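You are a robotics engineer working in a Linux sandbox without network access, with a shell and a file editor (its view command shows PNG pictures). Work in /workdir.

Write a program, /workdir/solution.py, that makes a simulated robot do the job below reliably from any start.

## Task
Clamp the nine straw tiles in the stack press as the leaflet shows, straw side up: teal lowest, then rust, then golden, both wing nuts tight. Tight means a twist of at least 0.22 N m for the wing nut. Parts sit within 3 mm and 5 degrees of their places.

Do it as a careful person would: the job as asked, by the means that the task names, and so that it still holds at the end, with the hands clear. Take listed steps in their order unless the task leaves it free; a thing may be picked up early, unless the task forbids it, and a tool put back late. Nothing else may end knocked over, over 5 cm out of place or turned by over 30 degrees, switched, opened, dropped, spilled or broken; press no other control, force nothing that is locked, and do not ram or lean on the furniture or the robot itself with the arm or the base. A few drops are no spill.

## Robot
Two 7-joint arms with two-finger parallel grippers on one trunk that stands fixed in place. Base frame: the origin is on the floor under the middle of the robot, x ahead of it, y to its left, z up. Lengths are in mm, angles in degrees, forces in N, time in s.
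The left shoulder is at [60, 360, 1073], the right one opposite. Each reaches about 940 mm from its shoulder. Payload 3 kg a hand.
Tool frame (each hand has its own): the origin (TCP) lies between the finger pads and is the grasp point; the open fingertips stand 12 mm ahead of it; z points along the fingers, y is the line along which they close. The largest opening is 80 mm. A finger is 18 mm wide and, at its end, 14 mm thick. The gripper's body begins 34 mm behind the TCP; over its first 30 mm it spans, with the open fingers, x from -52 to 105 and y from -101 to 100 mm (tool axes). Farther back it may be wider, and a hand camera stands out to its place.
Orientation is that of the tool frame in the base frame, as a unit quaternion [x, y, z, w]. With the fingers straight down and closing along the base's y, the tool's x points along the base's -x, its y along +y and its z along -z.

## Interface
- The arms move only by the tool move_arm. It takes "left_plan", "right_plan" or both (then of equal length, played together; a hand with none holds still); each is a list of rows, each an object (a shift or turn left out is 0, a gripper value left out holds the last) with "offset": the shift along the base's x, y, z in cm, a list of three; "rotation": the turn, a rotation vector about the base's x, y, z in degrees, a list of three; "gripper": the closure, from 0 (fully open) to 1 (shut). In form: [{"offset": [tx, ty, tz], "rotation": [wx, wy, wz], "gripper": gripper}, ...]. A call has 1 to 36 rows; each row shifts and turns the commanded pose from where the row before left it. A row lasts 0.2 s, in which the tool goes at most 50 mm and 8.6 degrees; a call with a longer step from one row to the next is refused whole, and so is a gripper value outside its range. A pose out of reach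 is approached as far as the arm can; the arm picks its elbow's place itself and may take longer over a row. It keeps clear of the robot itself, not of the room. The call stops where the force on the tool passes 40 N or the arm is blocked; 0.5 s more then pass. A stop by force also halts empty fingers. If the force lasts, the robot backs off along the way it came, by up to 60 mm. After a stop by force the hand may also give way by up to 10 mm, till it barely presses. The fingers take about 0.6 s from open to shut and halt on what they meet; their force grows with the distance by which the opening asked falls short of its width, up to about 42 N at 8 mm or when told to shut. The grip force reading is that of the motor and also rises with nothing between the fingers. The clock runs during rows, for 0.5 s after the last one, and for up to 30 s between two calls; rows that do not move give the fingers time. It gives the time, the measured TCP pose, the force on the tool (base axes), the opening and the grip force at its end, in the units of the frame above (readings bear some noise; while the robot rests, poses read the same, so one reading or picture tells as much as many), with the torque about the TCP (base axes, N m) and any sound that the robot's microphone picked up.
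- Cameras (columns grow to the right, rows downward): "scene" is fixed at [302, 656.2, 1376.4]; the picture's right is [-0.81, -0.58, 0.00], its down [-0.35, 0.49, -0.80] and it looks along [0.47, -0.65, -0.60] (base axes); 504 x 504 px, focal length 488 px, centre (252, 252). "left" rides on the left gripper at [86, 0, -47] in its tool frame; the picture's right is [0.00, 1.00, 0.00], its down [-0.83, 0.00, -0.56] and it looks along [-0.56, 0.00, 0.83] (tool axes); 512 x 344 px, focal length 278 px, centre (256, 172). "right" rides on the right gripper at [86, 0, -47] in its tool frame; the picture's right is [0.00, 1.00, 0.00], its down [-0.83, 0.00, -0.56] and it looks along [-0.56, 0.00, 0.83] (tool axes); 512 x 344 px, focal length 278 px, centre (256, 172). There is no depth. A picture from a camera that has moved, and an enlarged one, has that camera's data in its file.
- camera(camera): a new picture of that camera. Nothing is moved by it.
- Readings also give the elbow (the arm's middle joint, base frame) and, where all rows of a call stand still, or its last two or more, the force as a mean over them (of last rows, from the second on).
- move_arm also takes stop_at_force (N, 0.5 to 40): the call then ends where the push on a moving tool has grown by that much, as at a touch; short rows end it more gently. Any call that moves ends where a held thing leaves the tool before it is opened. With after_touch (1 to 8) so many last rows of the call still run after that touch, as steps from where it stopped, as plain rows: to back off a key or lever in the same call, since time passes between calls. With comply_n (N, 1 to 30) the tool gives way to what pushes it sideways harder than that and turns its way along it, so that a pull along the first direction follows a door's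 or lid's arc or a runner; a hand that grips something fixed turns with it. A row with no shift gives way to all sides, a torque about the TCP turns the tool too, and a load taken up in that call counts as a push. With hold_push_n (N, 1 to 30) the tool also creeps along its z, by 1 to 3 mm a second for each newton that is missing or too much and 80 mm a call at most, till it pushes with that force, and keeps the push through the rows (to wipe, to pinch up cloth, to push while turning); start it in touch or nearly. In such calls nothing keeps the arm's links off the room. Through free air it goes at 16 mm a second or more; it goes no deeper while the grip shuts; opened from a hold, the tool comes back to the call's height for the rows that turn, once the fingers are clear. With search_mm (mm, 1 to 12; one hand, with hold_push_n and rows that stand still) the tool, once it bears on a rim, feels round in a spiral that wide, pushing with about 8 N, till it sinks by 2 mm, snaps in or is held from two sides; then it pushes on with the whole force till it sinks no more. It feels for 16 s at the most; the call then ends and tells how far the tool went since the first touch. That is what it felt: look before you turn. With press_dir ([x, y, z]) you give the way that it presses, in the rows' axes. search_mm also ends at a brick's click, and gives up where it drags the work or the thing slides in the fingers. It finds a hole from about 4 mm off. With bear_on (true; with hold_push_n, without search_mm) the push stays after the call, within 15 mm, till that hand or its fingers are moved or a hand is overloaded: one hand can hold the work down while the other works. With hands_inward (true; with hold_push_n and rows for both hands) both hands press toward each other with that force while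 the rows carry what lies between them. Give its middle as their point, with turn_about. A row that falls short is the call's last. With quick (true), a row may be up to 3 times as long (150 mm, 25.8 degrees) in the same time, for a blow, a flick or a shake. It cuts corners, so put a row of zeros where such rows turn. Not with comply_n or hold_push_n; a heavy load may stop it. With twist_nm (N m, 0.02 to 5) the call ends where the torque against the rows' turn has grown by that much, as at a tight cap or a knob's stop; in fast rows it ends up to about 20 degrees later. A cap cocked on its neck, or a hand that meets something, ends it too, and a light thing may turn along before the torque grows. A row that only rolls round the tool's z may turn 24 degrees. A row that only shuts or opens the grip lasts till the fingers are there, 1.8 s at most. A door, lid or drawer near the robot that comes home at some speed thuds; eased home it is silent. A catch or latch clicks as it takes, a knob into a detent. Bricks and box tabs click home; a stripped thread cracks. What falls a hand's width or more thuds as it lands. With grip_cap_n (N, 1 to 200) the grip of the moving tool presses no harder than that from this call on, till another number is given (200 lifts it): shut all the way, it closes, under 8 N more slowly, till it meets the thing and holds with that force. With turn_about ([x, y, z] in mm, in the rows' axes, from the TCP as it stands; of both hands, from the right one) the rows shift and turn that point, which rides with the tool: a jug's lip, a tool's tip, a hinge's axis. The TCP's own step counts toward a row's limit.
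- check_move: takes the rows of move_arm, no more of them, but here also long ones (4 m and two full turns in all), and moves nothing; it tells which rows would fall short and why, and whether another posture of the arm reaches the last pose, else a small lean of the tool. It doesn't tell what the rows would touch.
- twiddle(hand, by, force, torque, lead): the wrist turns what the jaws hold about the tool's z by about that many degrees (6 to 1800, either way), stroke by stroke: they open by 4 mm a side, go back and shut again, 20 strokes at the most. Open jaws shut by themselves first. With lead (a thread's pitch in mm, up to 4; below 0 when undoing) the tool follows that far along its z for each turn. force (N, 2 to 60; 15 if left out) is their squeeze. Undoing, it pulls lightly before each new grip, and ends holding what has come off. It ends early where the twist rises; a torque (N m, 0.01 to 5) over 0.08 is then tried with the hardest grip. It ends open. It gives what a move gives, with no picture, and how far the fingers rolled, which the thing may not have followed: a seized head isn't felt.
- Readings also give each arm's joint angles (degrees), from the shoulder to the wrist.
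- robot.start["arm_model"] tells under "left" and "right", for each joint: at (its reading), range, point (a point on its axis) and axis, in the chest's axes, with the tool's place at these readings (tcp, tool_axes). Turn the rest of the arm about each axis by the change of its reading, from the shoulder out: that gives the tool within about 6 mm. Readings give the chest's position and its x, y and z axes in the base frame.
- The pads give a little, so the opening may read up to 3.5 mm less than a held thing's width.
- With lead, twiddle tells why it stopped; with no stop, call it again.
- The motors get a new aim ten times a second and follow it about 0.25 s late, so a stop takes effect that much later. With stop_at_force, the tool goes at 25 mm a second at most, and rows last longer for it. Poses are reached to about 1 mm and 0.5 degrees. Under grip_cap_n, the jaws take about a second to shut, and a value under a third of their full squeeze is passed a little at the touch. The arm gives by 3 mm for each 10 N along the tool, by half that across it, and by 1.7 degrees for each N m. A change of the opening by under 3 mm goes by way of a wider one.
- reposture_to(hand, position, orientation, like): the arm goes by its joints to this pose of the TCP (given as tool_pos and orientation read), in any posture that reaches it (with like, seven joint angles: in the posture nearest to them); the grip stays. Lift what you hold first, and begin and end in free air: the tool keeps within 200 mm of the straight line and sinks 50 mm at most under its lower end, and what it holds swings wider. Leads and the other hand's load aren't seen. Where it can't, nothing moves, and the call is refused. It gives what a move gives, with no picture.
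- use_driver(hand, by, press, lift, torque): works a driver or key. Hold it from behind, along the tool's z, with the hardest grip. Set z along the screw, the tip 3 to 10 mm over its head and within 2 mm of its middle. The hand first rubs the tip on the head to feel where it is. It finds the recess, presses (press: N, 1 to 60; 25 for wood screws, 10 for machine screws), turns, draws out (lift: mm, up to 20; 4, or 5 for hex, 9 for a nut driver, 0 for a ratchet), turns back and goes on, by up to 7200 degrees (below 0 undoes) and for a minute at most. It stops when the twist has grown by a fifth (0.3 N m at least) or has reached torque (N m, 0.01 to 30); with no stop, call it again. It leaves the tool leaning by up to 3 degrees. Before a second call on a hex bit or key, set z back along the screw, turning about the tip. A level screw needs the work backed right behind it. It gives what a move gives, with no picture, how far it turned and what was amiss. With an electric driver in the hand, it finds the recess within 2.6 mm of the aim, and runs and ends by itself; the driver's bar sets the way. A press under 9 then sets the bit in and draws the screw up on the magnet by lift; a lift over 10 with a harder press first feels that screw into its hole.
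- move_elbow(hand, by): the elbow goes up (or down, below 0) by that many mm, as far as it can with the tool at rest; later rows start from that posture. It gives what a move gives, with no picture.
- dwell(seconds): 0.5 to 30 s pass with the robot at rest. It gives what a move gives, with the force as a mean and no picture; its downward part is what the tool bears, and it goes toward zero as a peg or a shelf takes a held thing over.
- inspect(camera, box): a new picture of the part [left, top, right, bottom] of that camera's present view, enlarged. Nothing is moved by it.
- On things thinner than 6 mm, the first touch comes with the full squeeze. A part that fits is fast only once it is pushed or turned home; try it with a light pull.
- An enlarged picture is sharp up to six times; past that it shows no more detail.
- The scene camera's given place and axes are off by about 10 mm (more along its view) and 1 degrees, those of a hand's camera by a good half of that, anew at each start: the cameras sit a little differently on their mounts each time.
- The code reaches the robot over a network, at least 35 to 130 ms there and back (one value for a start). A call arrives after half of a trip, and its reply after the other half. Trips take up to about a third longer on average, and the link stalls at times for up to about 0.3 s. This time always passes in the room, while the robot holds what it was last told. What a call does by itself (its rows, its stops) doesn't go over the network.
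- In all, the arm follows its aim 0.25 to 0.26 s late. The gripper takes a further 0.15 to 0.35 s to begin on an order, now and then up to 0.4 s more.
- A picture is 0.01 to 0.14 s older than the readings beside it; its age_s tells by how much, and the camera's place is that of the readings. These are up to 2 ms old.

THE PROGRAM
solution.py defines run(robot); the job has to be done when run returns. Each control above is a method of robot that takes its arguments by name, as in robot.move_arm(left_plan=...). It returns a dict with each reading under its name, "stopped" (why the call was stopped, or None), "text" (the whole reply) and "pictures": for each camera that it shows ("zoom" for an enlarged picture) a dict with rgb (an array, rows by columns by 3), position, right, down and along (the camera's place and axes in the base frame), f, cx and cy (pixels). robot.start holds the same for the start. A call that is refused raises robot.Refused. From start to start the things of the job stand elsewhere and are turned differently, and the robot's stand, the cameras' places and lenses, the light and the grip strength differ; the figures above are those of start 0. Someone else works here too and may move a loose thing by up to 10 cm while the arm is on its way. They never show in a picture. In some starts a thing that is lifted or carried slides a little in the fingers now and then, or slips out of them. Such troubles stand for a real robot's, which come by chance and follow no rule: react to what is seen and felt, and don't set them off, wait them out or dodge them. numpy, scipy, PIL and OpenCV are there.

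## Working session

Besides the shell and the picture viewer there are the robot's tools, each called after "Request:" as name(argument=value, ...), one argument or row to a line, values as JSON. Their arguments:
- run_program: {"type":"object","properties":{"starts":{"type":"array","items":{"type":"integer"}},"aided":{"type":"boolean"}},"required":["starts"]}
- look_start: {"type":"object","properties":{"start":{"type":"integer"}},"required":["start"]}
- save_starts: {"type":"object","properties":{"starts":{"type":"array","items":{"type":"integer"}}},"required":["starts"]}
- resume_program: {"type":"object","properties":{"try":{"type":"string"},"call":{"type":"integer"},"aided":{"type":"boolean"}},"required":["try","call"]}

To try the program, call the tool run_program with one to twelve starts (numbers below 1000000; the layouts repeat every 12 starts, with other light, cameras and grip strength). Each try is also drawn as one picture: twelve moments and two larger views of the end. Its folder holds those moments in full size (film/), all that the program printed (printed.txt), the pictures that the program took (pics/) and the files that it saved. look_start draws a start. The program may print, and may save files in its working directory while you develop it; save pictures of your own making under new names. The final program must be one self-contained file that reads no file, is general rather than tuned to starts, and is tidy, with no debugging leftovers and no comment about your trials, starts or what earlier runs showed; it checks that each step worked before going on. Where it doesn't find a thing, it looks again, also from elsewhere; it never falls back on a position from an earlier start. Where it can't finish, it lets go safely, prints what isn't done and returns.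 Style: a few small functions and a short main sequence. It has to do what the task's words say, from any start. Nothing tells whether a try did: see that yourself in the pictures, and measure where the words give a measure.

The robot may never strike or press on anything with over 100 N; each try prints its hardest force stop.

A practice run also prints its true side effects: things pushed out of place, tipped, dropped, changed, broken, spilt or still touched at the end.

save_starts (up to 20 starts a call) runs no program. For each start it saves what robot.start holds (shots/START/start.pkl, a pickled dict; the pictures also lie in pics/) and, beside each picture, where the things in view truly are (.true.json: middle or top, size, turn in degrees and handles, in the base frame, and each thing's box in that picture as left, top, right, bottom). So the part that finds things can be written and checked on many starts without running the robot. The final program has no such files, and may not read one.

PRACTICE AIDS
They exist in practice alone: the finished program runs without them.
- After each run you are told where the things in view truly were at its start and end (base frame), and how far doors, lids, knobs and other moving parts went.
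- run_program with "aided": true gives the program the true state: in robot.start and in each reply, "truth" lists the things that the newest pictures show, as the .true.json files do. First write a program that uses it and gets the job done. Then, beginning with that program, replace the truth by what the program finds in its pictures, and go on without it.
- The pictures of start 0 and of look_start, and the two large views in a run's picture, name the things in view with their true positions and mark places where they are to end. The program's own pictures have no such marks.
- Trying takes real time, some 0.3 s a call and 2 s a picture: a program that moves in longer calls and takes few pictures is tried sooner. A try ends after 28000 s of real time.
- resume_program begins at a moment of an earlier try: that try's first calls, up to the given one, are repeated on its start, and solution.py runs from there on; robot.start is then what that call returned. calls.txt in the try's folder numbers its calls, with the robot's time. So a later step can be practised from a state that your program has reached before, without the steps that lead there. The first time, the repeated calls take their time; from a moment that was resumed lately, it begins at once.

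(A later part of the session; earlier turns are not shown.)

```bash
cd /workdir; cat src/45_detect.py src/50_hand.py
```

```text
# ---------------------------------------------------------------- finding parts

# Surface tints: log(red / green) and log(blue / green), less those of the table.
TINTS = dict(table=(0, 0), shadow=(-0.35, -0.35), gloom=(-0.05, -0.8), teal=(-0.65, 0.35), rust=(0.88, -0.44),
             straw=(0.44, -0.27), walnut=(0.65, -0.33), grey=(0.25, 0.24), brass=(0.46, -1.05), plywood=(0.41, 0.03))
STEP = 2
GRID = level_grid((530, 1130), (-600, 600), TABLE + 7, STEP)


def label_tints(view, grid):
    """A mask for each tint, as seen from above; and where the view shows anything."""
    def tint_of(colours):
        logs = np.log(colours + 8.0)
        return np.stack([logs[..., 0] - logs[..., 1], logs[..., 2] - logs[..., 1], logs[..., 1]], -1)

    pixels = tint_of(view.rgb[::4, ::4]).reshape(-1, 3)
    green = pixels[(pixels[:, :2] < -0.07).all(1)]
    table = np.median(green[green[:, 2] >= np.median(green[:, 2])], 0) if len(green) else np.zeros(3)
    colours, seen = view.from_above(grid)
    tint = tint_of(colours) - table
    nearest = norm(tint[..., None, :2] - np.array(list(TINTS.values())), axis=-1).argmin(-1)
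    masks = {name: seen & (nearest == k) for k, name in enumerate(TINTS)}
    masks["glare"] = masks["grey"] & (tint[..., 2] > 0.2)
    return masks, seen


def likeness(kind, masks):
    """How much each place looks like this kind of part; washed-out places count for a share."""
    washed = 0.5 * masks["glare"] + 0.3 * masks["plywood"]
    return np.max([washed * (kind not in PLANKS), *(masks[name] for name in kind.tints)], 0)


def stencil(kind, yaw, step):
    """Masks of a part's footprint and of a band round it, each summing to one."""
    half = int((norm(kind.size[:2]) / 2 + 16) / step)
    body = np.zeros((2 * half + 1,) * 2, np.uint8)
    corners = kind.footprint @ pose(rz=yaw)[:2, :2].T / step + half
    cv2.fillConvexPoly(body, np.rint(corners * 16).astype(np.int32), 1, shift=4)
    distance = cv2.distanceTransform(1 - body, cv2.DIST_L2, 3) * step
    inside, band = np.float32(cv2.erode(body, None)), np.float32((distance > 6) & (distance < 14))
    return inside / inside.sum(), band / band.sum()


def likely_places(kind, filled, crowded):
    """Poses at which the part's footprint is filled with its own tints and has free table round it."""
    every = 2 if kind.size[0] > 100 else 1
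    grid, filled, crowded = (np.float32(layer[::every, ::every]) for layer in (GRID, filled, crowded))
    yaws = np.arange(0, 360 / kind.turns, 4 if every > 1 else 15)
    scores = np.array([cv2.filter2D(filled, -1, inside) - cv2.filter2D(crowded, -1, band)
                       for inside, band in (stencil(kind, yaw, every * STEP) for yaw in yaws)])
    best, turn = scores.max(0), scores.argmax(0)
    while best.max() > 0.55:
        cell = np.unravel_index(best.argmax(), best.shape)
        guess = Thing(kind, pose(*grid[cell][:2], TABLE, rz=yaws[turn[cell]]))
        best[guess.covers(grid, 10)] = 0
        yield guess.at


def blobs(mask):
    """The numbered blobs of a mask, without their thin parts, and each one's area (mm^2)."""
    solid = cv2.morphologyEx(np.uint8(mask), cv2.MORPH_OPEN, np.ones((5, 5)))
    _, labels, stats, _ = cv2.connectedComponentsWithStats(solid)
    return labels, np.r_[0, stats[1:, cv2.CC_STAT_AREA] * STEP ** 2]


def bulky(mask, seen):
    """The blobs that are too large for small parts, or run out of the view."""
    labels, areas = blobs(mask)
    large = areas > 9000
    large[labels[cv2.dilate(np.uint8(~seen), None, borderValue=1) > 0]] = True
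    return cv2.dilate(np.uint8(large[labels] & (labels > 0)), None, iterations=2) > 0


def explained(view, thing):
    return thing.covers(GRID, 4) | hidden(view.camera[:3, 3], GRID - [0, 0, 7], thing.at, thing.kind.boxes[0])


def detect(view, kinds):
    """The parts that lie flat on the table; and masks of anything else, of white and of all that is seen."""
    masks, seen = label_tints(view, GRID)
    other, things = seen & ~(masks["table"] | masks["shadow"] | masks["gloom"]), []
    for kind in kinds:
        free = other if kind.size[0] > 100 else other & ~bulky(other, seen)
        for guess in likely_places(kind, free * likeness(kind, masks), 0.8 * other + 0.3 * ~seen):
            at, share = fit(kind.outline, guess, [view], (6, 6, 1, 0.1, 0.1, min(20, 800 / kind.size[0])), 9)
            thing = Thing(kind, at)
            if share > (0.35 if kind is NUT else 0.5) and view.shows(thing.corners()).all() and at[1, 3] < 480:
                things.append(thing)
                other &= ~explained(view, thing)
    return things, other, masks["glare"], seen


def match_nut(view, guess):
    """How a nut near the guess rests: its kind, its pose and how well that matches.

    On the table it goes by the silhouette; on the bar, which looks too much like brass, by the edges."""
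    if guess[2, 3] > TABLE + 20:
        fits = [fit(NUT.outline, guess @ pose(rz=turn), [view], (8, 8, 0.7, 0.1, 0.1, 10), 10)
                for turn in range(-90, 90, 15)]
        return NUT, *max(fits, key=lambda found: found[1])
    x, y, z = guess[:3, 3]
    grid, eye = level_grid((x - 45, x + 45), (y - 45, y + 45), z + 8, 0.5), view.camera[:3, 3]
    masks, seen = label_tints(view, grid)
    brass = cv2.medianBlur(np.uint8(masks["brass"] | masks["straw"]), 3)
    _, labels = cv2.connectedComponents(cv2.morphologyEx(brass, cv2.MORPH_CLOSE, np.ones((9, 9))))
    blob = labels == np.bincount(labels[60:120, 60:120].ravel(), minlength=2)[1:].argmax() + 1

    def silhouette(at):
        mask = np.zeros(blob.shape, np.uint8)
        for solid in NUT_SOLIDS:
            rays = apply(at, solid) - eye
            cells = (eye + rays * (z + 8 - eye[2]) / rays[:, 2:] - grid[0, 0])[:, :2] / 0.5
            cv2.fillConvexPoly(mask, cv2.convexHull(np.int32(16 * cells)), 1, shift=4)
        return (mask > 0) & seen

    matches = [(NUT, guess, 0.0)]
    for (kind, rest), turn in product(NUT_RESTS, range(-90, 270, 4)):
        at = guess @ pose(rz=turn)
        shape = silhouette(at @ rest)
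        if turn < 360 / kind.turns - 90 and blob.any() and shape.any():
            at = pose(*grid[blob].mean(0) - grid[shape].mean(0)) @ at
            shape = silhouette(at @ rest)
            matches.append((kind, at, (shape & blob).sum() / (shape | blob).sum()))
    return max(matches, key=lambda match: match[2])


def fit_fallen(kind, guess, views):
    """A fallen part near the guess, and how well it matches; tiles and planks may lie aslant."""
    if kind is NUT:
        kind, at, share = match_nut(views[0], guess)
    elif kind is WASHER:
        at, share = fit(kind.outline, guess, views, (6, 6, 1, 0.1, 0.1, 1), 9)
    else:
        at, (pitch, roll) = pose(z=5) @ guess, 700 / kind.size[:2]
        for scale in (1, 0.5):
            at, share = fit(kind.outline, at, views, scale * np.array([6, 6, 8, roll, pitch, pitch]), 10 * scale)
    return Thing(kind, at), share


def leaflet_face(mask):
    """Points on the leaflet, which leans back from the straight front edge of its blob."""
    front = GRID[np.arange(len(mask)), mask.argmax(1)][mask.any(1)]
    if not len(front):
        return front

    def edge_at(yaw):
        local = apply(pose(rz=-yaw), front)
        return local[abs(local[:, 0] - np.percentile(local[:, 0], 10)) < 5]

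    yaw = max(range(-40, 41), key=lambda yaw: len(edge_at(yaw)))
    (x, low, _), (_, high, _) = edge_at(yaw).min(0), edge_at(yaw).max(0)
    face = level_grid((x, x + 200), (low - 3, high + 6), TABLE, 4).reshape(-1, 3)
    face[:, 2] += np.minimum(2.2 * (face[:, 0] - x) + 4, 275)
    return apply(pose(rz=yaw), face)


class Bench:
    """What is known of the table: the stack (base first), the loose parts, the leaflet and the height of any clutter."""

    def __init__(self):
        self.stack, self.loose = [], []
        self.clutter, self.leaflet = np.zeros(GRID.shape[:2]), np.zeros(GRID.shape[:2], bool)

    def strays(self):
        return [thing for thing in self.loose if thing.kind not in LOOSE or not thing.lies_flat()]

    def misses(self, kind):
        return sum(thing.kind is kind for thing in self.stack + self.loose) < LOOSE[kind] and not self.strays()

    def update(self, view):
        view = view.past(self.stack)
        things, other, white, seen = detect(view, LOOSE)
        for old in self.loose:
            replaced = any(new.covers(old.at[:3, 3], 5) for new in things)
            if not replaced and (not seen[old.covers(GRID, 12)].all() or other[old.covers(GRID, 0)].mean() > 0.8):
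                things.append(old)
                other &= ~explained(view, old)
        self.loose = things
        labels, areas = blobs(other)
        paper = (areas > 9000) & (np.bincount(labels[white], minlength=len(areas)) * STEP ** 2 > areas / 3)
        self.leaflet |= np.maximum.accumulate(paper[labels], axis=1)
        self.clutter[seen] = 55 * ((labels > 0) & (GRID[..., 0] > 570))[seen]

    def start_stack(self, at):
        self.stack = [Thing(BASE, pose(*at[:2, 3], TABLE, rz=yaw_of(at) % 180))]

    def find_fallen(self, views, kind):
        """Look for a part that has fallen over, or onto others, or onto the press."""
        known = self.loose + [thing for thing in self.stack if thing.kind is kind]
        free = ~np.any([self.leaflet, GRID[..., 1] > 480, *(thing.covers(GRID, 6) for thing in known)], 0)
        top = max(thing.at[2, 3] + thing.kind.size[2] for thing in self.stack if thing.kind not in (WASHER, NUT))
        levels = [(0, free), (top - TABLE, free & self.stack[0].covers(GRID, 0))]
        views, found = [view.past(self.stack) for view in views], []
        for view, shape, (height, where) in product(views, [kind] + [FLIPPED] * (kind in TILES), levels):
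            masks, _ = label_tints(view, GRID + [0, 0, height + kind.size[2] - 7])
            own = where * likeness(shape, masks)
            found += [fit_fallen(shape, pose(z=height) @ guess, [view] + [v for v in views if v is not view])
                      for guess in likely_places(shape, own, 0.3 * own)]
        thing, share = max(found, key=lambda match: match[1], default=(None, 0))
        if share > 0.55:
            self.loose.append(thing)
            self.clutter[thing.covers(GRID, 70)] = self.clutter[thing.covers(GRID, 70)].clip(0, 10)
            self.clutter[thing.covers(GRID, 8)] = 0

    def past_others(self, view, thing):
        return view.past([other for other in self.stack + self.loose if other is not thing])

    def measure_stack(self, view):
        """Move the stack, as one piece, to where the view shows it."""
        base, edges = self.stack[0], []
        for thing in self.stack:
            outline = moved(thing.kind.outline, thing.at)
            edges.append(outline[self.past_others(view, thing).shows(outline[:, 0])])
        at, share = refit(moved(np.vstack(edges), inv(base.at)), base.at, view, (3, 3, 1, 0.02, 0.02, 0.5), 5)
        if share < 0.4:
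            raise Trouble("the press is not where it was")
        change = pose(*at[:3, 3], rz=yaw_of(at)) @ inv(base.at)
        for thing in self.stack:
            thing.at = change @ thing.at

    def obstacles(self, but=None):
        """Points on everything that stands on the table."""
        clutter = np.dstack([GRID[..., :2], TABLE + self.clutter])[::3, ::3]
        clutter = clutter[((self.clutter > 0) & ~self.leaflet)[::3, ::3]]
        return np.vstack([clutter, leaflet_face(self.leaflet)]
                         + [apply(thing.at, thing.kind.surface) for thing in self.stack + self.loose if thing is not but])


# ---------------------------------------------------------------- the hands

# The gripper behind its fingers, as boxes in the tool frame: body (two), lug, camera (two), its mount, wrist.
GRIPPER = [[(-24, -104, -50), (23, 104, -31)], [(-33, -104, -110), (33, 104, -50)],
           [(-55, -21, -110), (-24, 21, -40)], [(68, -17, -71), (109, 17, -53)], [(81, -17, -71), (103, 17, -44)],
           [(23, -25, -110), (109, 25, -71)], [(-60, -60, -260), (60, 60, -100)]]


def fingers(width):
    """Boxes round both fingers: their ends and their thicker roots."""
    right = np.array([[(-9, width / 2, -12), (9, width / 2 + 14, 12)],
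                      [(-11, width / 2, -34), (11, width / 2 + 26, -12)]])
    return [*right, *np.sort(right * [1, -1, 1], axis=1)]


def clearance(at, boxes, points):
    """How far boxes that ride with the tool stay from the points, with the tool at this pose."""
    local = apply(inv(at), points)
    boxes = np.array(boxes, float)
    near = ((local > boxes.min((0, 1)) - 30) & (local < boxes.max((0, 1)) + 30)).all(1)
    return distance_to(boxes, local[near])


class Hand:
    """One arm with its gripper and camera. load is the held part, with its pose in the tool frame."""

    def __init__(self, robot, side):
        self.robot, self.side, self.sign = robot, side, {"left": 1, "right": -1}[side]
        self.shoulder = np.add(robot.start["chest position"], robot.start["arm_model"][side]["point"][0])
        self.mount_error, self.height_error, self.load = np.eye(4), np.eye(4), None
        self.note(robot.start)

    def note(self, reply):
        self.at = pose(*reply[f"{self.side}_tool_pos"])
        self.at[:3, :3] = Rotation.from_quat(reply[f"{self.side}_orientation"]).as_matrix()
        self.width = reply[f"{self.side}_width"]
        self.force = np.array(reply.get(f"{self.side}_mean force", reply[f"{self.side}_ft_force"]))
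        self.moment, self.swivel = np.array(reply[f"{self.side}_moment"]), reply[f"{self.side}_joint angles"][2]
        return reply["stopped"]

    def look(self):
        picture = self.robot.camera(camera=self.side)["pictures"][self.side]
        view = View(picture, [(self.at, box + [[-2], [2]]) for box in fingers(self.width + 2)])
        view.camera = self.height_error @ view.stated @ self.mount_error
        return view

    def middle_yaw(self, at):
        """The yaw at which the last joint is in the middle of its range."""
        x, y, _ = at[:3, 3] - self.shoulder
        return np.degrees(np.arctan2(y, x)) - 45 * self.sign

    def stance(self, at):
        """The arguments of hand_pose for this pose, with the yaw that the wrist can take."""
        yaw, lean, roll = Rotation.from_matrix(at[:3, :3] * [-1, 1, -1]).as_euler("ZYX", degrees=True)
        middle = self.middle_yaw(at)
        return np.array([*at[:3, 3], (yaw - middle + 180) % 360 - 180 + middle, -lean, -roll])

    def wrist_bend(self, at):
        """The angle from the forearm down to the tool, in the arm's upright plane and with the elbow up."""
        outward = (at[:3, 3] - self.shoulder) * [1, 1, 0]
        plane = np.array([outward / norm(outward), (0, 0, 1)])
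        along, wrist = plane @ at[:3, 2], plane @ (apply(at, [0, 0, -207]) - self.shoulder)
        wrist += 88 * along[::-1] * [1, -1] / norm(along)
        elbow = np.arccos(min(1, (393 ** 2 - 327 ** 2 + wrist @ wrist) / (2 * 393 * norm(wrist))))
        return np.degrees(np.arctan2(*wrist[::-1]) - elbow - np.arctan2(*along[::-1]))

    def spare_reach(self, at):
        """How much further the arm could stretch (mm); below 0 where it or its wrist cannot take the pose."""
        if abs(self.stance(at)[3] - self.middle_yaw(at)) > 150 or self.wrist_bend(at) < -10:
            return -1
        x, y, z = apply(inv(at), self.shoulder)
        return 714 - np.hypot(np.hypot(x, y) - 88, z + 207)

    def play(self, rows, **options):
        """Run the rows; gives why they were stopped, if they were."""
        for first in range(0, len(rows), 36):
            stop = self.note(self.robot.move_arm(**{f"{self.side}_plan": rows[first:first + 36]}, **options))
            if stop:
                return stop
        return None

    def between(self, start, end, step=40):
        a, b = self.stance(start), self.stance(end)
        return np.linspace(a, b, 2 + int(max(norm((b - a)[:3]) / step, norm((b - a)[3:]) / 7)))

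    def move(self, end, step=40, **options):
        return self.play(rows_through(self.between(self.at, end, step)), **options)

    def settle(self, end, tolerance=0.6, point=(0, 0, 0)):
        """Go to the pose and trim a point of the tool, as finely as the joints' steps allow; gives its miss (mm)."""
        for _ in range(6):
            miss = apply(end, point) - apply(self.at, point)
            if gap(self.at, end)[1] > 0.5 or norm(miss) > 20:
                stop = self.move(end, 25)
            elif norm(miss * [1, 1, 0.6]) > tolerance:
                stop = self.play([{"offset": (miss / 10).tolist()}, {}, {}])
            else:
                break
            if stop:
                raise Trouble(f"the {self.side} hand was stopped ({stop})")
        return norm(apply(end, point) - apply(self.at, point))

    def rise(self, height):
        return self.move(pose(z=height) @ self.at, 15)

    def bear_down(self, force, path=(), rest=3, **options):
        """Press down lightly while following a level path (mm, from where the hand is)."""
        steps = np.diff([(0, 0), *path], axis=0) / 10
        rows = [{}] * rest + [{"offset": [x, y, 0]} for x, y in steps.tolist()] + [{}] * 2
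        return self.play(rows, hold_push_n=force, press_dir=[0, 0, -1], **options)

    def feel_in(self):
        """Feel round till the held part sits in its pocket or on its stud; tells whether it does."""
        return "sank" in (self.bear_down(4, search_mm=4) or "")

    def feel_wall(self, way):
        """Slide the held tile in this level direction till it meets its pocket's wall; tells whether it does."""
        for _ in range(5):
            self.bear_down(4, [1.5 * way], rest=0)
            if self.force[:2] @ way < -5:
                self.bear_down(4, [-2 * way], rest=0)
                return True
        self.bear_down(4, [-3.75 * way, -7.5 * way], rest=0)
        return False

    def seat(self):
        """Stir the held tile till it sits in its pocket, against the walls at its lowest edges; tells whether it does."""
        ways = [axis[:2] * (1 if axis[2] < 0 else -1) for axis in (self.at @ self.load.at)[:3, :2].T]
        for width in (3.6, 5, 6.4):
            self.bear_down(4, [*circle(width - 1.2, count=9), *circle(width, count=11), (0, 0)], rest=7)
            if all(self.feel_wall(way) or self.feel_wall(-way) for way in ways):
                return True
        return False

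    def wriggle_down(self):
        """Sink by a centimetre in small circles and swings, then give way to what pushes from the side."""
        force, moment, count = self.force, self.moment, np.arange(34)
        swell = np.minimum(1, np.minimum(count, count[::-1]) / 3)
        path = np.zeros((len(count), 6))
        path[:, :4] = np.c_[1.5 * swell * np.cos(count * np.pi / 4), 1.5 * swell * np.sin(count * np.pi / 4),
                            -count / 3, 0.7 * swell * np.sin(count * np.pi / 3)]
        if not self.play(rows_through(self.stance(self.at) + path), stop_at_force=15):
            x, y, _ = np.clip(0.04 * (self.force - force), -0.2, 0.2).tolist()
            turn = float(np.clip(2.5 * (self.moment - moment)[2], -1, 1))
            self.play([{"offset": [x, y, 0], "rotation": [0, 0, turn]}, {}, {}])

    def roll(self, angle, step, **options):
        """Turn about the upright by this many degrees, in rows of about step degrees."""
        count = int(np.ceil(abs(angle) / step))
        return self.play([{"rotation": [0, 0, angle / count]}] * count + [{}] * 2, **options)

    def drawn_in(self, stance):
        """The stance, brought as much nearer to the shoulder as its reach asks."""
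        inward = np.r_[self.shoulder[:2] - stance[:2], 0, 0, 0, 0]
        return stance + inward / norm(inward) * 1.2 * max(0, -self.spare_reach(hand_pose(*stance)))

    def travel(self, end, obstacles):
        """Go up as far as is needed to clear the obstacles, across, and down to the pose."""
        if abs(self.swivel) > 25:
            self.note(self.robot.move_elbow(hand=self.side, by=100))
        boxes = GRIPPER + fingers(self.width)
        if self.load:
            corners = apply(self.load.at, corners_of(self.load.kind.boxes))
            boxes.append([corners.min(0), corners.max(0)])
        line = self.between(self.at, end, 30)
        for height in np.arange(TABLE + 50, 1150, 10):
            path = np.array([self.drawn_in(np.r_[x, y, max(z, height), turn]) for x, y, z, *turn in line])
            if all(clearance(hand_pose(*stance), boxes, obstacles) > 18 for stance in path):
                break
        stop = self.play(rows_through(self.between(self.at, hand_pose(*path[0]))) + rows_through(path))
        if stop or gap(self.at, hand_pose(*path[-1]))[0] > 10 or self.settle(end, 2) > 6:
            raise Trouble(f"the {self.side} hand did not get where it should ({stop})")

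    def set_width(self, width):
        return self.play([{"gripper": float(np.clip(1 - width / 80, 0, 1))}] + [{}] * 3)

    def twist(self):
        """The torque about the upright, as a mean of several readings."""
        readings = []
        for _ in range(4):
            self.play([{}])
            readings.append(self.moment[2])
        return np.mean(readings)


def rows_through(stances):
    """Rows from stance to stance, and a rest at the end."""
    poses = [hand_pose(*stance) for stance in stances]
    return [{"offset": ((b - a)[:3, 3] / 10).tolist(), "rotation": turn_of(b @ inv(a)).tolist()}
            for a, b in zip(poses, poses[1:])] + [{}] * 2
```

```bash
cd /workdir; cat src/60_plan.py; sed -n 1,170p src/70_actions.py
```

```text
# ---------------------------------------------------------------- choosing grips

OPEN_BY, SHUT = 10, 5
Way = namedtuple("Way", "cost at")  # at: the one of the part's like poses to which the grip is fitted
Carry = namedtuple("Carry", "cost hand grip thing start end final", defaults=[True])


def best_way(hand, kind, grip, at, obstacles, tilts):
    """The cheapest way for the hand to hold a part at this place, if there is any."""
    boxes, ways = GRIPPER + fingers(grip.span + OPEN_BY), []
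    for turn, tilt in product(np.arange(kind.turns) * 360 / kind.turns, tilts):
        part = at @ pose(rz=turn) @ pose(z=0.5 * kind.size[1] * np.radians(abs(tilt)), rx=tilt)
        tool = part @ grip.tool
        spare = hand.spare_reach(tool)
        feasible = spare >= 0 and apply(tool, corners_of(boxes))[:, 2].min() > TABLE
        room = clearance(tool, boxes, obstacles) if feasible else 0
        if room > 1.5:
            twist = abs(hand.stance(tool)[3] - hand.middle_yaw(tool))
            wallward = max(0, -apply(tool, [0, 0, -207])[1] - 420)
            cost = 40 / min(room, 10) + max(0, 12 - spare) / 2 + 3 * abs(tilt) + twist / 100 + wallward / 4
            ways.append(Way(cost, part))
    return min(ways, key=lambda way: way.cost, default=None)


def ways_at(hands, kind, at, obstacles, tilts=(0,)):
    """The best way for each hand and each numbered grip that works at this place."""
    floor = Thing(kind, at).corners()[:, 2].min()
    obstacles = obstacles[(obstacles[:, 2] > floor + 3) & (norm(obstacles[:, :2] - at[:2, 3], axis=1) < 300)]
    ways = {(hand, number): best_way(hand, kind, grip, at, obstacles, tilts)
            for hand in hands if norm(at[:3, 3] - hand.shoulder) < 1050 for number, grip in enumerate(kind.grips)}
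    return {key: way for key, way in ways.items() if way}


def cheapest(thing, starts, ends):
    """The cheapest carry with a hand and a grip that work at both ends, if there is any."""
    carries = []
    for (hand, number), start in starts.items():
        if (hand, number) in ends:
            grip, end = thing.kind.grips[number], ends[hand, number]
            carries.append(Carry(grip.cost + start.cost + end.cost, hand, grip, thing, start.at, end.at))
    return min(carries, key=lambda carry: carry.cost, default=None)


def free_spots(bench, thing, near, margin=25):
    """Poses on the open table in front, square to the press, the nearest first."""
    obstacles, yaw = bench.obstacles(thing), yaw_of(bench.stack[0].at)
    places = level_grid((600, 800), (-360, 391), TABLE, margin + 5).reshape(-1, 3)
    for place in sorted(places, key=lambda place: norm(place - near)):
        if not Thing(thing.kind, pose(*place, rz=yaw)).covers(obstacles, margin).any():
            yield pose(*place, rz=yaw)


def plan_carry(bench, hands, thing, ends):
    """A carry straight to the press or, if that is better, to a spot from where there is one; else None."""
    obstacles = bench.obstacles(thing)
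    starts = ways_at(hands, thing.kind, thing.at, obstacles)
    direct = cheapest(thing, starts, ends)
    limit = direct.cost - 25 if direct else np.inf
    if not starts or limit < min(way.cost for way in ends.values()) + 8:
        return direct
    relays = []
    for spot in islice(free_spots(bench, thing, thing.at[:3, 3]), 80):
        there = ways_at(hands, thing.kind, spot, obstacles)
        first, second = cheapest(thing, starts, there), cheapest(thing, there, ends)
        if first and second and second.cost < limit:
            relays.append(first._replace(cost=first.cost + second.cost + 100, final=False))
        if len(relays) == 5:
            break
    return min(relays, key=lambda carry: carry.cost, default=direct)


def homeward(hand, thing):
    """The direction from a part to the hand's shoulder, as a yaw."""
    return hand.middle_yaw(thing.at) - 135 * hand.sign


def can_touch(hand, tool, obstacles):
    return (hand.spare_reach(tool) > 6 and apply(tool, corners_of(GRIPPER))[:, 2].min() > TABLE + 10
            and clearance(tool, GRIPPER + fingers(SHUT), obstacles) > 6)


def touches(hand, thing, obstacles):
    """Poses of the tool with the fingertips on top of a part, the handiest first."""
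    offsets = (0, -0.32, 0.32)
    stances = product(offsets, offsets, range(-60, 61, 15), range(10, 46, 5), range(-165, 181, 15))
    for x, y, turn, lean, spin in sorted(stances, key=lambda stance: np.abs(stance) @ (80, 80, 0.5, 1, 1)):
        tool = hand_pose(0, 0, 0, homeward(hand, thing) + turn, -lean) @ pose(rz=spin)
        tips = apply(tool, corners_of(fingers(SHUT)))
        contact = tips[tips[:, 2] < tips[:, 2].min() + 0.1].mean(0)
        tool = pose(*apply(thing.at, [x, y, 1] * thing.kind.size) - contact) @ tool
        if can_touch(hand, tool, obstacles):
            yield tool


def plan_drag(bench, hand, thing):
    """For a part that cannot be gripped where it lies: the tool's pose on it, and a shift to a better place."""
    obstacles, drags = bench.obstacles(thing), []
    for distance, turn in product(range(20, 151, 10), range(-90, 91, 15)):
        shift = apply(pose(rz=homeward(hand, thing) + turn), [distance, 0, 0])
        met = np.any([Thing(thing.kind, pose(*part) @ thing.at).covers(obstacles, 3)
                      for part in np.linspace(0.2 * shift, shift, 5)], 0)
        if not (obstacles[met, 2] > TABLE + 20).any() and thing.at[0, 3] + shift[0] > 600:
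            drags.append((distance + abs(turn) / 3 + 200 * met.any(), *shift))
    shifts = (np.array(shift) for _, *shift in sorted(drags))
    shifts = (shift for shift in shifts
              if all(ways_at([hand], thing.kind, pose(*share * shift) @ thing.at, obstacles) for share in (1, 0.6)))
    for shift, tool in product(islice(shifts, 5), islice(touches(hand, thing, obstacles), 20)):
        if all(can_touch(hand, pose(*part) @ tool, obstacles) for part in np.linspace(0.25 * shift, shift, 4)):
            return tool, shift[:2]
    raise Trouble(f"the {thing.kind.name} lies where it cannot be gripped")


def safe_spot(bench, hand):
    """A pose on the open table at which the hand can put down what it holds."""
    kind, obstacles = hand.load.kind, bench.obstacles()
    grip = Grip(0, inv(hand.load.at), hand.width)
    for margin, limit in ((25, 8), (15, 12), (8, 40)):
        for spot, turn in product(free_spots(bench, hand.load, (600, 120 * hand.sign, TABLE), margin), (0, 180)):
            way = best_way(hand, kind, grip, spot @ pose(rz=turn), obstacles, (0,))
            if way and way.cost < limit:
                return way.at
    raise Trouble(f"there is no room for the {kind.name}")


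# ---------------------------------------------------------------- handling the parts

HOVER = 45
TILTS = {BAR: (0, -2, 2, -3, 3), CAUL: (0, -2, 2, -4, 4), **{kind: (0, -3, 3, -6, 6) for kind in (*TILES, WASHER)}}


class Fitter:
    """The two hands at work on the bench."""

    def __init__(self, robot):
        self.bench = Bench()
        self.left, self.right = self.hands = Hand(robot, "left"), Hand(robot, "right")

    @property
    def base(self):
        return self.bench.stack[0].at

    def other(self, hand):
        return self.right if hand is self.left else self.left

    def nearer_hand(self, at):
        return min(self.hands, key=lambda hand: norm(at[:3, 3] - hand.shoulder))

    def park(self, hand):
        home = hand_pose(400, 340 * hand.sign, 960)
        if gap(hand.at, home)[0] > 20:
            hand.travel(home, self.bench.obstacles())

    def go(self, hand, end):
        """Take the hand to this pose, with the other one out of its way."""
        self.park(self.other(hand))
        hand.travel(end, self.bench.obstacles())

    def calibrate(self, hand):
        """Find how the hand's camera sits on its mount, from pictures of the press taken from all round."""
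        views, s = [], hand.sign
        hand.height_error = np.eye(4)
        hand.set_width(80)
        for stance in [(640, 60 * s, 1030), (650, 40 * s, 900, 0, 20), (720, 30 * s, 930, 70 * s, -15),
                       (710, 70 * s, 930, 0, -10, 15 * s), (740, 90 * s, 910, -90 * s, 10),
                       (760, 90 * s, 920, -130 * s, -20)]:
            self.go(hand, hand_pose(*stance))
            views.append(hand.look())
        hand.mount_error, matches = find_mount_error(views, TABLE)
        for view in views:
            view.camera = view.stated @ hand.mount_error
        fits = [fit(BASE.outline, base.at, views, (3, 3, 4, 0.05, 0.05, 1), 5) for base in detect(views[0], [BASE])[0]]
        at, share = max(fits, key=lambda found: found[1], default=(None, 0))
        if matches < 60 or share < 0.7:
            raise Trouble("the press was not found")
        hand.height_error = pose(z=TABLE - at[2, 3])
        self.bench.start_stack(at)
        self.bench.update(views[0])
        self.survey(590, 280 * s)

    def bring_near(self, x):
        """Where a stud stands too far off for an upright hand to turn its nut, pull the bare base nearer by it."""
        for _ in range(3):
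            stud = self.base @ pose(x, 0, STUD_TIP - 20)
            hand = self.nearer_hand(stud)
            outward = hand.middle_yaw(stud) + 45 * hand.sign
            spare = hand.spare_reach(hand_pose(*stud[:2, 3], stud[2, 3] + 80, outward))
            if spare > 0:
                return
            tool = hand_pose(*stud[:3, 3], outward, 20)
            hand.set_width(30)
            self.go(hand, pose(z=HOVER) @ tool)
            hand.settle(tool, 1)
            hand.set_width(0)
            hand.move(pose(*apply(pose(rz=outward), [spare - 12, 0, 0])) @ hand.at, 2)
            hand.set_width(30)
            hand.rise(HOVER)
            self.calibrate(hand)
        raise Trouble("the press stands out of reach")

    def survey(self, x, y):
        hand = self.left if y > 0 else self.right
        hand.set_width(80)
        self.go(hand, hand_pose(x, y, 1080))
        view = hand.look()
        self.bench.update(view)
        return view

    def find(self, kind):
        """As long as a part of this kind is missing, look for it, from one place after another."""
        side, views = 1 if kind in PLANKS else -1, []
        for x, y in [(590, 280), (590, 20), (590, -280), (700, 380), (680, 150)]:
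            if self.bench.misses(kind):
                views.append(self.survey(x, y * side))
        if self.bench.misses(kind):
            self.bench.find_fallen(views, kind)

    def drag(self, thing):
        """Draw a part over the table with the fingertips."""
        hand = self.nearer_hand(thing.at)
        tool, shift = plan_drag(self.bench, hand, thing)
        hand.set_width(SHUT)
        self.go(hand, pose(z=10) @ tool)
        hand.bear_down(8, np.linspace((0, 0), shift, 25), rest=8)
        hand.rise(HOVER)
        self.bench.loose.remove(thing)
        self.survey(590, np.clip(thing.at[1, 3], -280, 280))

    def approach(self, carry):
        """Hover over a loose part and measure it; gives the carry, trimmed, if the part lies about as expected."""
        hand, thing, kind, expected = carry.hand, carry.thing, carry.thing.kind, carry.thing.at
        hand.set_width(carry.grip.span + OPEN_BY)
        self.go(hand, pose(z=HOVER) @ carry.start @ carry.grip.tool)
        view, turn = self.bench.past_others(hand.look(), thing), 200 / kind.size[0]
        if kind in (NUT, TOPPLED):
            thing.kind, thing.at, share = match_nut(view, expected)
        if thing.kind is not TOPPLED:
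            spread = (5, 5, 0.7, 0.1, 0.1, turn) if tilt_of(thing.at) < 3 else (4, 4, 3, 4, min(4, turn), turn)
            thing.at, share = refit(thing.kind.outline, thing.at, view, spread, 7)
        if kind in TILES and share < 0.8:
            raised, better = fit_fallen(kind, expected, [view])
            if better > share + 0.2:
                thing.at, share = raised.at, better
        if share < 0.6:
            self.bench.loose.remove(thing)
            raise Trouble(f"the {kind.name} is not where it was")
        distance, angle = gap(expected, thing.at)
        if thing.kind is kind and distance < 12 and angle < 15:
            return carry._replace(start=thing.at @ inv(expected) @ carry.start)
        return None

    def take(self, carry):
        hand, grip, thing, kind = carry.hand, carry.grip, carry.thing, carry.thing.kind
        self.bench.loose.remove(thing)
        tool = carry.start @ grip.tool
        hand.settle(pose(z=kind.size[2] + 4) @ tool, 1)
        if not hand.move(tool, 2, stop_at_force=5):
            hand.settle(tool, 0.8)
        elif gap(hand.at, tool)[0] > 3.5:
            raise Trouble("the fingers met something")
        narrowest = 8 if kind in (NUT, TOPPLED) else grip.span - 4.5
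        if hand.set_width(0) or not narrowest < hand.width < grip.span + 2:
            raise Trouble(f"the {kind.name} was missed")
        aside = (inv(tool) @ hand.at)[:3, 3]
        hand.load = Thing(kind, inv(grip.tool @ pose(x=aside[0], z=aside[2])))
        hand.rise(HOVER)
        if hand.width < 8:
            raise Trouble(f"the {kind.name} has slipped out")

    def check_load(self, hand, view):
        """See that the part has not slid in the fingers (a plank may droop); gives it as a thing in the room."""
        kind, expected = hand.load.kind, hand.at @ hand.load.at
        spread = (7, 0.5, 7, 0.3, 6 if kind in PLANKS else 1, 0.5)
        at, share = refit(kind.outline, expected, view.past(self.bench.stack), spread, 8)
        points = kind.outline[view.shows(apply(expected, kind.outline[:, 0])), 0]
        slide = np.median(norm(view.project(apply(at, points)) - view.project(apply(expected, points)), axis=1))
        if hand.width < 10 or share < 0.5 or (slide > 7 and kind not in PLANKS):
            raise Trouble(f"the {kind.name} has slipped")
        if kind in PLANKS:
            hand.load.at = inv(hand.at) @ at
        return Thing(kind, hand.at @ hand.load.at)

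    def release(self, hand, width=0):
        hand.set_width(max(width, hand.width + OPEN_BY))
        thing, hand.load = Thing(hand.load.kind, hand.at @ hand.load.at), None
        hand.rise(HOVER)
        return thing

    def set_down(self, hand, at):
        self.go(hand, pose(z=12) @ at @ inv(hand.load.at))
        hand.bear_down(3, rest=16)
        thing = self.release(hand)
        self.bench.loose.append(Thing(thing.kind, pose(*thing.at[:2, 3], at[2, 3], rz=yaw_of(thing.at))))
```

```bash
cd /workdir; sed -n 171,330p src/70_actions.py; cat src/80_nuts.py src/90_main.py; cat dev/build.sh
```

```text
    def put_right(self, thing):
        """Stand a toppled nut up, turn a tile over, or lay a stray part on the open table."""
        ways = ways_at(self.hands, thing.kind, thing.at, self.bench.obstacles(thing), TILTS.get(thing.kind, (0,)))
        carry = cheapest(thing, ways, ways)
        if carry is None:
            self.drag(thing)
        elif carry := self.approach(carry):
            self.take(carry)
            if carry.grip is TOPPLED.grips[0]:
                self.stand_up(carry.hand)
            elif carry.grip is FLIPPED.grips[0]:
                self.turn_over(carry.hand)
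            else:
                self.set_down(carry.hand, safe_spot(self.bench, carry.hand))

    def turn_over(self, giver):
        """Pass the held tile to the other hand, which takes it from the straw side and lays it down."""
        taker = self.other(giver)
        apart = {hand: hand_pose(620, 250 * hand.sign, 1000) for hand in self.hands}
        facing = {hand: hand_pose(640, 10.5 * hand.sign, 1000, 0, -45 * hand.sign, 90 * hand.sign) for hand in self.hands}
        taker.set_width(70)
        for hand in (giver, taker):
            hand.travel(apart[hand], self.bench.obstacles())
            hand.settle(facing[hand] @ pose(z=-60))
        for hand in (giver, taker):
            hand.settle(facing[hand])
        taker.set_width(0)
        if taker.width < 40:
            raise Trouble("the tile was not handed over")
        giver.set_width(70)
        giver.load, taker.load = None, Thing(FLIPPED, inv(FLIPPED.grips[0].tool))
        for hand in (giver, taker):
            hand.settle(facing[hand] @ pose(z=-60), 5)
            hand.settle(apart[hand], 5)
        self.set_down(taker, safe_spot(self.bench, taker))
        self.bench.loose.pop()

    def stand_up(self, hand):
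        """Set the held nut upright on the pressure bar, where the hand has room to lie level."""
        spot = self.base @ pose(35 * hand.sign, 0, BAR_TOP, rz=180 + 20 * hand.sign)
        tipped = spot @ inv(NEARLY_UPRIGHT)
        above = hand_pose(*hand.drawn_in(np.r_[spot[:2, 3], 940, hand.stance(tipped @ inv(hand.load.at))[3], 0, 0]))
        self.go(hand, above)
        self.set_down(hand, tipped)
        self.bench.loose[-1] = Thing(NUT, spot)
        self.go(hand, above)

    def fetch(self, kind, ends):
        """Take a part of this kind in a grip that suits one of the ends; gives that carry."""
        if not ends:
            raise Trouble(f"the place for the {kind.name} cannot be reached")
        for _ in range(12):
            self.find(kind)
            if self.bench.strays():
                self.put_right(self.bench.strays()[0])
                continue
            things = [thing for thing in self.bench.loose if thing.kind is kind]
            if not things:
                raise Trouble(f"no {kind.name} was found")
            carries = filter(None, (plan_carry(self.bench, self.hands, thing, ends) for thing in things))
            carry = min(carries, key=lambda carry: carry.cost, default=None)
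            if carry and carry.final and kind in PLANKS:
                self.preview(carry)
            if carry is None:
                self.drag(things[0])
            elif carry := self.approach(carry):
                self.take(carry)
                if carry.final:
                    return carry
                self.set_down(carry.hand, carry.end)
        raise Trouble(f"no {kind.name} could be taken")

    def preview(self, carry):
        """Measure the press from where the hand will hold a plank, since that will hide it."""
        self.go(carry.hand, pose(z=TABLE + STUD_TIP + 14 - carry.end[2, 3]) @ carry.end @ carry.grip.tool)
        self.bench.measure_stack(carry.hand.look())

    def aim(self, hand, place):
        """Hold the part just over its pocket or stud; gives the tool's pose with the part at its place."""
        kind = hand.load.kind
        entry = BEAD + 3 if kind in TILES else STUD_TIP + 4 - place[2, 3]
        self.go(hand, pose(z=max(HOVER, entry + 10)) @ self.base @ place @ inv(hand.load.at))
        view = hand.look()
        held = self.check_load(hand, view)
        if kind not in PLANKS:
            self.bench.measure_stack(view.past([held]))
        tool = self.base @ place @ inv(hand.load.at)
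        if hand.spare_reach(tool) < -3 or clearance(tool, GRIPPER, self.bench.obstacles()) == 0:
            raise Trouble(f"the {kind.name} sits badly in the fingers")
        hand.settle(pose(z=entry) @ tool, point=hand.load.at[:3, 3])
        return tool

    def lower(self, hand, tool):
        """Bring the held part down into its place; tells whether it got there."""
        def short():
            return (hand.at @ hand.load.at - tool @ hand.load.at)[2, 3]

        if hand.load.kind in PLANKS:
            for _ in range(4):
                if short() > 2.5:
                    hand.wriggle_down()
                    hand.move(pose(z=-short() - 2) @ hand.at, 3, stop_at_force=8)
        elif not (hand.seat() if hand.load.kind in TILES else hand.feel_in()):
            return False
        return short() < 2.5

    def put(self, hand, place):
        for _ in range(3):
            if self.lower(hand, self.aim(hand, place)):
                return
        raise Trouble(f"the {hand.load.kind.name} does not go down")

    def check_placed(self, hand, thing):
        """See that the part lies at its place; if not, it counts as loose again."""
        view = hand.look()
        self.bench.stack.append(thing)
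        self.bench.measure_stack(view)
        at, share = refit(thing.kind.outline, thing.at, self.bench.past_others(view, thing), (4, 4, 0.3, 1, 1, 5), 7)
        distance, angle = gap(thing.at, at)
        if share < 0.5 or distance > 3.5 or (angle > 4 and thing.kind is not WASHER):
            self.bench.stack.remove(thing)
            self.bench.loose.append(Thing(thing.kind, pose(*at[:3, 3], rz=yaw_of(at))))
            raise Trouble(f"the {thing.kind.name} does not lie right")

    def add(self, kind, x, z):
        """Put one part on the stack, x along the press and z above the table."""
        base = self.base
        carry = self.fetch(kind, ways_at(self.hands, kind, base @ pose(x, 0, z), self.bench.obstacles(), TILTS[kind]))
        hand = carry.hand
        self.put(hand, inv(base) @ carry.end)
        self.release(hand)
        self.check_placed(hand, Thing(kind, self.base @ pose(x, 0, z)))

    def recover(self):
        """After trouble: free the hands and look at the table anew."""
        for hand in [hand for hand in self.hands if hand.at[0, 3] > 500]:
            if hand.load and hand.width > 8:
                self.set_down(hand, safe_spot(self.bench, hand))
            hand.load = None
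            hand.set_width(max(hand.width, 30) + OPEN_BY)
            hand.rise(HOVER)
            self.survey(590, np.clip(hand.at[1, 3], -280, 280))
            if len(self.bench.stack) == 1:
                self.calibrate(hand)  # the bare base may have been moved

    def let_go(self):
        """Lay down whatever is held where it is, and take the hands clear."""
        for hand in self.hands:
            with suppress(Trouble, hand.robot.Refused):
                if hand.load:
                    hand.move(pose(z=TABLE - hand.at[2, 3]) @ hand.at, 10, stop_at_force=4)
                    self.release(hand)
                hand.set_width(max(hand.width, 50))
                self.park(hand)


# ---------------------------------------------------------------- the wing nuts

SNUG, TWISTS = 0.11, (0.2, 0.36, 0.36)  # N m; the last round tries that both nuts have stayed tight


class Screwing:
    """The work on one stud's nut, in half turns. tool is the pose at which the next stroke begins."""

    def __init__(self, fitter, x):
        self.fitter, self.x, self.tool = fitter, x, None
        self.hand = fitter.nearer_hand(fitter.base @ pose(x))

    def start(self):
        """Set a nut on the stud and turn it on till it holds against a light pull."""
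        fitter, hand = self.fitter, self.hand
        tip = pose(*apply(fitter.base, [self.x, 0, STUD_TIP]))
        tip = tip @ pose(rz=hand.middle_yaw(tip) + 110)
        carry = fitter.fetch(NUT, {(hand, number): Way(0, tip) for number in range(len(HUB_GRIPS))})
        place = inv(fitter.base) @ tip
        for _ in range(3):
            fitter.put(hand, place)
            hand.roll(-180, 12, hold_push_n=4)
            self.tool = hand.at @ inv(carry.grip.tool) @ pose(rz=180) @ HUB_GRIPS[-1].tool
            height = hand.at[2, 3]
            hand.move(pose(z=5) @ hand.at, 1)
            if hand.at[2, 3] < height + 1.5:
                fitter.bench.stack.append(fitter.release(hand, 56))
                return
        raise Trouble("the wing nut does not catch the thread")

    def grip(self):
        hand = self.hand
        hand.set_width(56)
        if gap(hand.at, self.tool)[0] > 10:
            self.fitter.go(hand, pose(z=25) @ self.tool)
        hand.settle(self.tool, 0.8)
        hand.set_width(0)
        if not 13 < hand.width < 22:
            raise Trouble("the wing nut was missed")

    def note(self):
        """Work out the next grip from where the hand has got to."""
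        hand = self.hand
        turned = hand.stance(self.tool)[3] - hand.stance(hand.at)[3]
        back = 180 * (hand.stance(hand.at)[3] < hand.middle_yaw(hand.at) - 60)
        self.tool = pose(*0.06 * hand.force[:2], -PITCH * turned / 360) @ self.tool @ pose(rz=turned - back)

    def run_down(self, strokes, step):
        """Turn on by so many half turns, in rows of step degrees; tells whether the nut has come to bear."""
        hand, stop = self.hand, None
        for _ in range(strokes):
            if not stop:
                self.grip()
                stop = hand.roll(hand.middle_yaw(hand.at) - 90 - hand.stance(hand.at)[3], step, twist_nm=SNUG)
                self.note()
        self.leave()
        return bool(stop)

    def tighten(self, twist):
        """Turn on in small steps till the nut withstands this twist."""
        hand = self.hand
        self.grip()
        for _ in range(200):
            hand.roll(-1.5, 1.5)
            if hand.moment[2] > twist and hand.twist() > twist:
                self.note()
                return self.leave()
            if hand.stance(hand.at)[3] < hand.middle_yaw(hand.at) - 120:
                self.note()
                self.grip()
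        self.note()
        raise Trouble("the wing nut does not get tight")

    def leave(self):
        self.hand.set_width(56)
        self.hand.rise(HOVER)

    def is_down(self):
        nut = self.tool @ inv(HUB_GRIPS[-1].tool)
        return nut[2, 3] < TABLE + BAR_TOP + WASHER.size[2] + 3


# ---------------------------------------------------------------- the job

def layers():
    """The parts in the leaflet's order, each with its place: along the press and above the table."""
    z = BASE.size[2]
    for kind in (TEAL, CAUL, RUST, CAUL, GOLDEN, BAR, WASHER):
        for x in POCKETS if kind in TILES else STUDS if kind is WASHER else (0,):
            yield kind, x, z
        z += kind.size[2]


def persist(fitter, step, *arguments):
    """Do a step; after trouble, put things in order and try it again."""
    for attempt in range(12):
        try:
            if attempt:
                fitter.recover()
            return step(*arguments)
        except (Trouble, fitter.left.robot.Refused) as trouble:
            last = trouble
    raise Trouble(last)


def clamp(fitter):
    """Screw both nuts down evenly, so that the bar stays level, and tighten them in turn."""
    nuts = [Screwing(fitter, x) for x in STUDS]
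    for nut in nuts:
        persist(fitter, nut.start)
        persist(fitter, nut.run_down, 8, 10)
    for _ in range(6):
        if all([persist(fitter, nut.run_down, 1, 6) for nut in nuts]):
            break
    for twist, nut in product(TWISTS, nuts):
        persist(fitter, nut.tighten, twist)
    if not all(nut.is_down() for nut in nuts):
        raise Trouble("a wing nut has got tight above its seat")


def run(robot):
    fitter = Fitter(robot)
    try:
        for hand in fitter.hands:
            persist(fitter, fitter.calibrate, hand)
        for x in STUDS:
            persist(fitter, fitter.bring_near, x)
        for layer in layers():
            persist(fitter, fitter.add, *layer)
        clamp(fitter)
        print("The nine tiles are in the press, and both wing nuts are tight.")
    except Trouble as trouble:
        stacked = [thing.kind for thing in fitter.bench.stack]
        left_over = [f"{count - stacked.count(kind)} x {kind.name}" for kind, count in LOOSE.items()
                     if stacked.count(kind) < count]
        print(f"Not done: {trouble}. The press is not clamped. Parts not on it: {', '.join(left_over) or 'none'}.")
    fitter.let_go()
#!/bin/bash
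cd /workdir; cat src/[0-9]*.py "$@" > solution.py; python3 -m py_compile solution.py && wc -l solution.py
```

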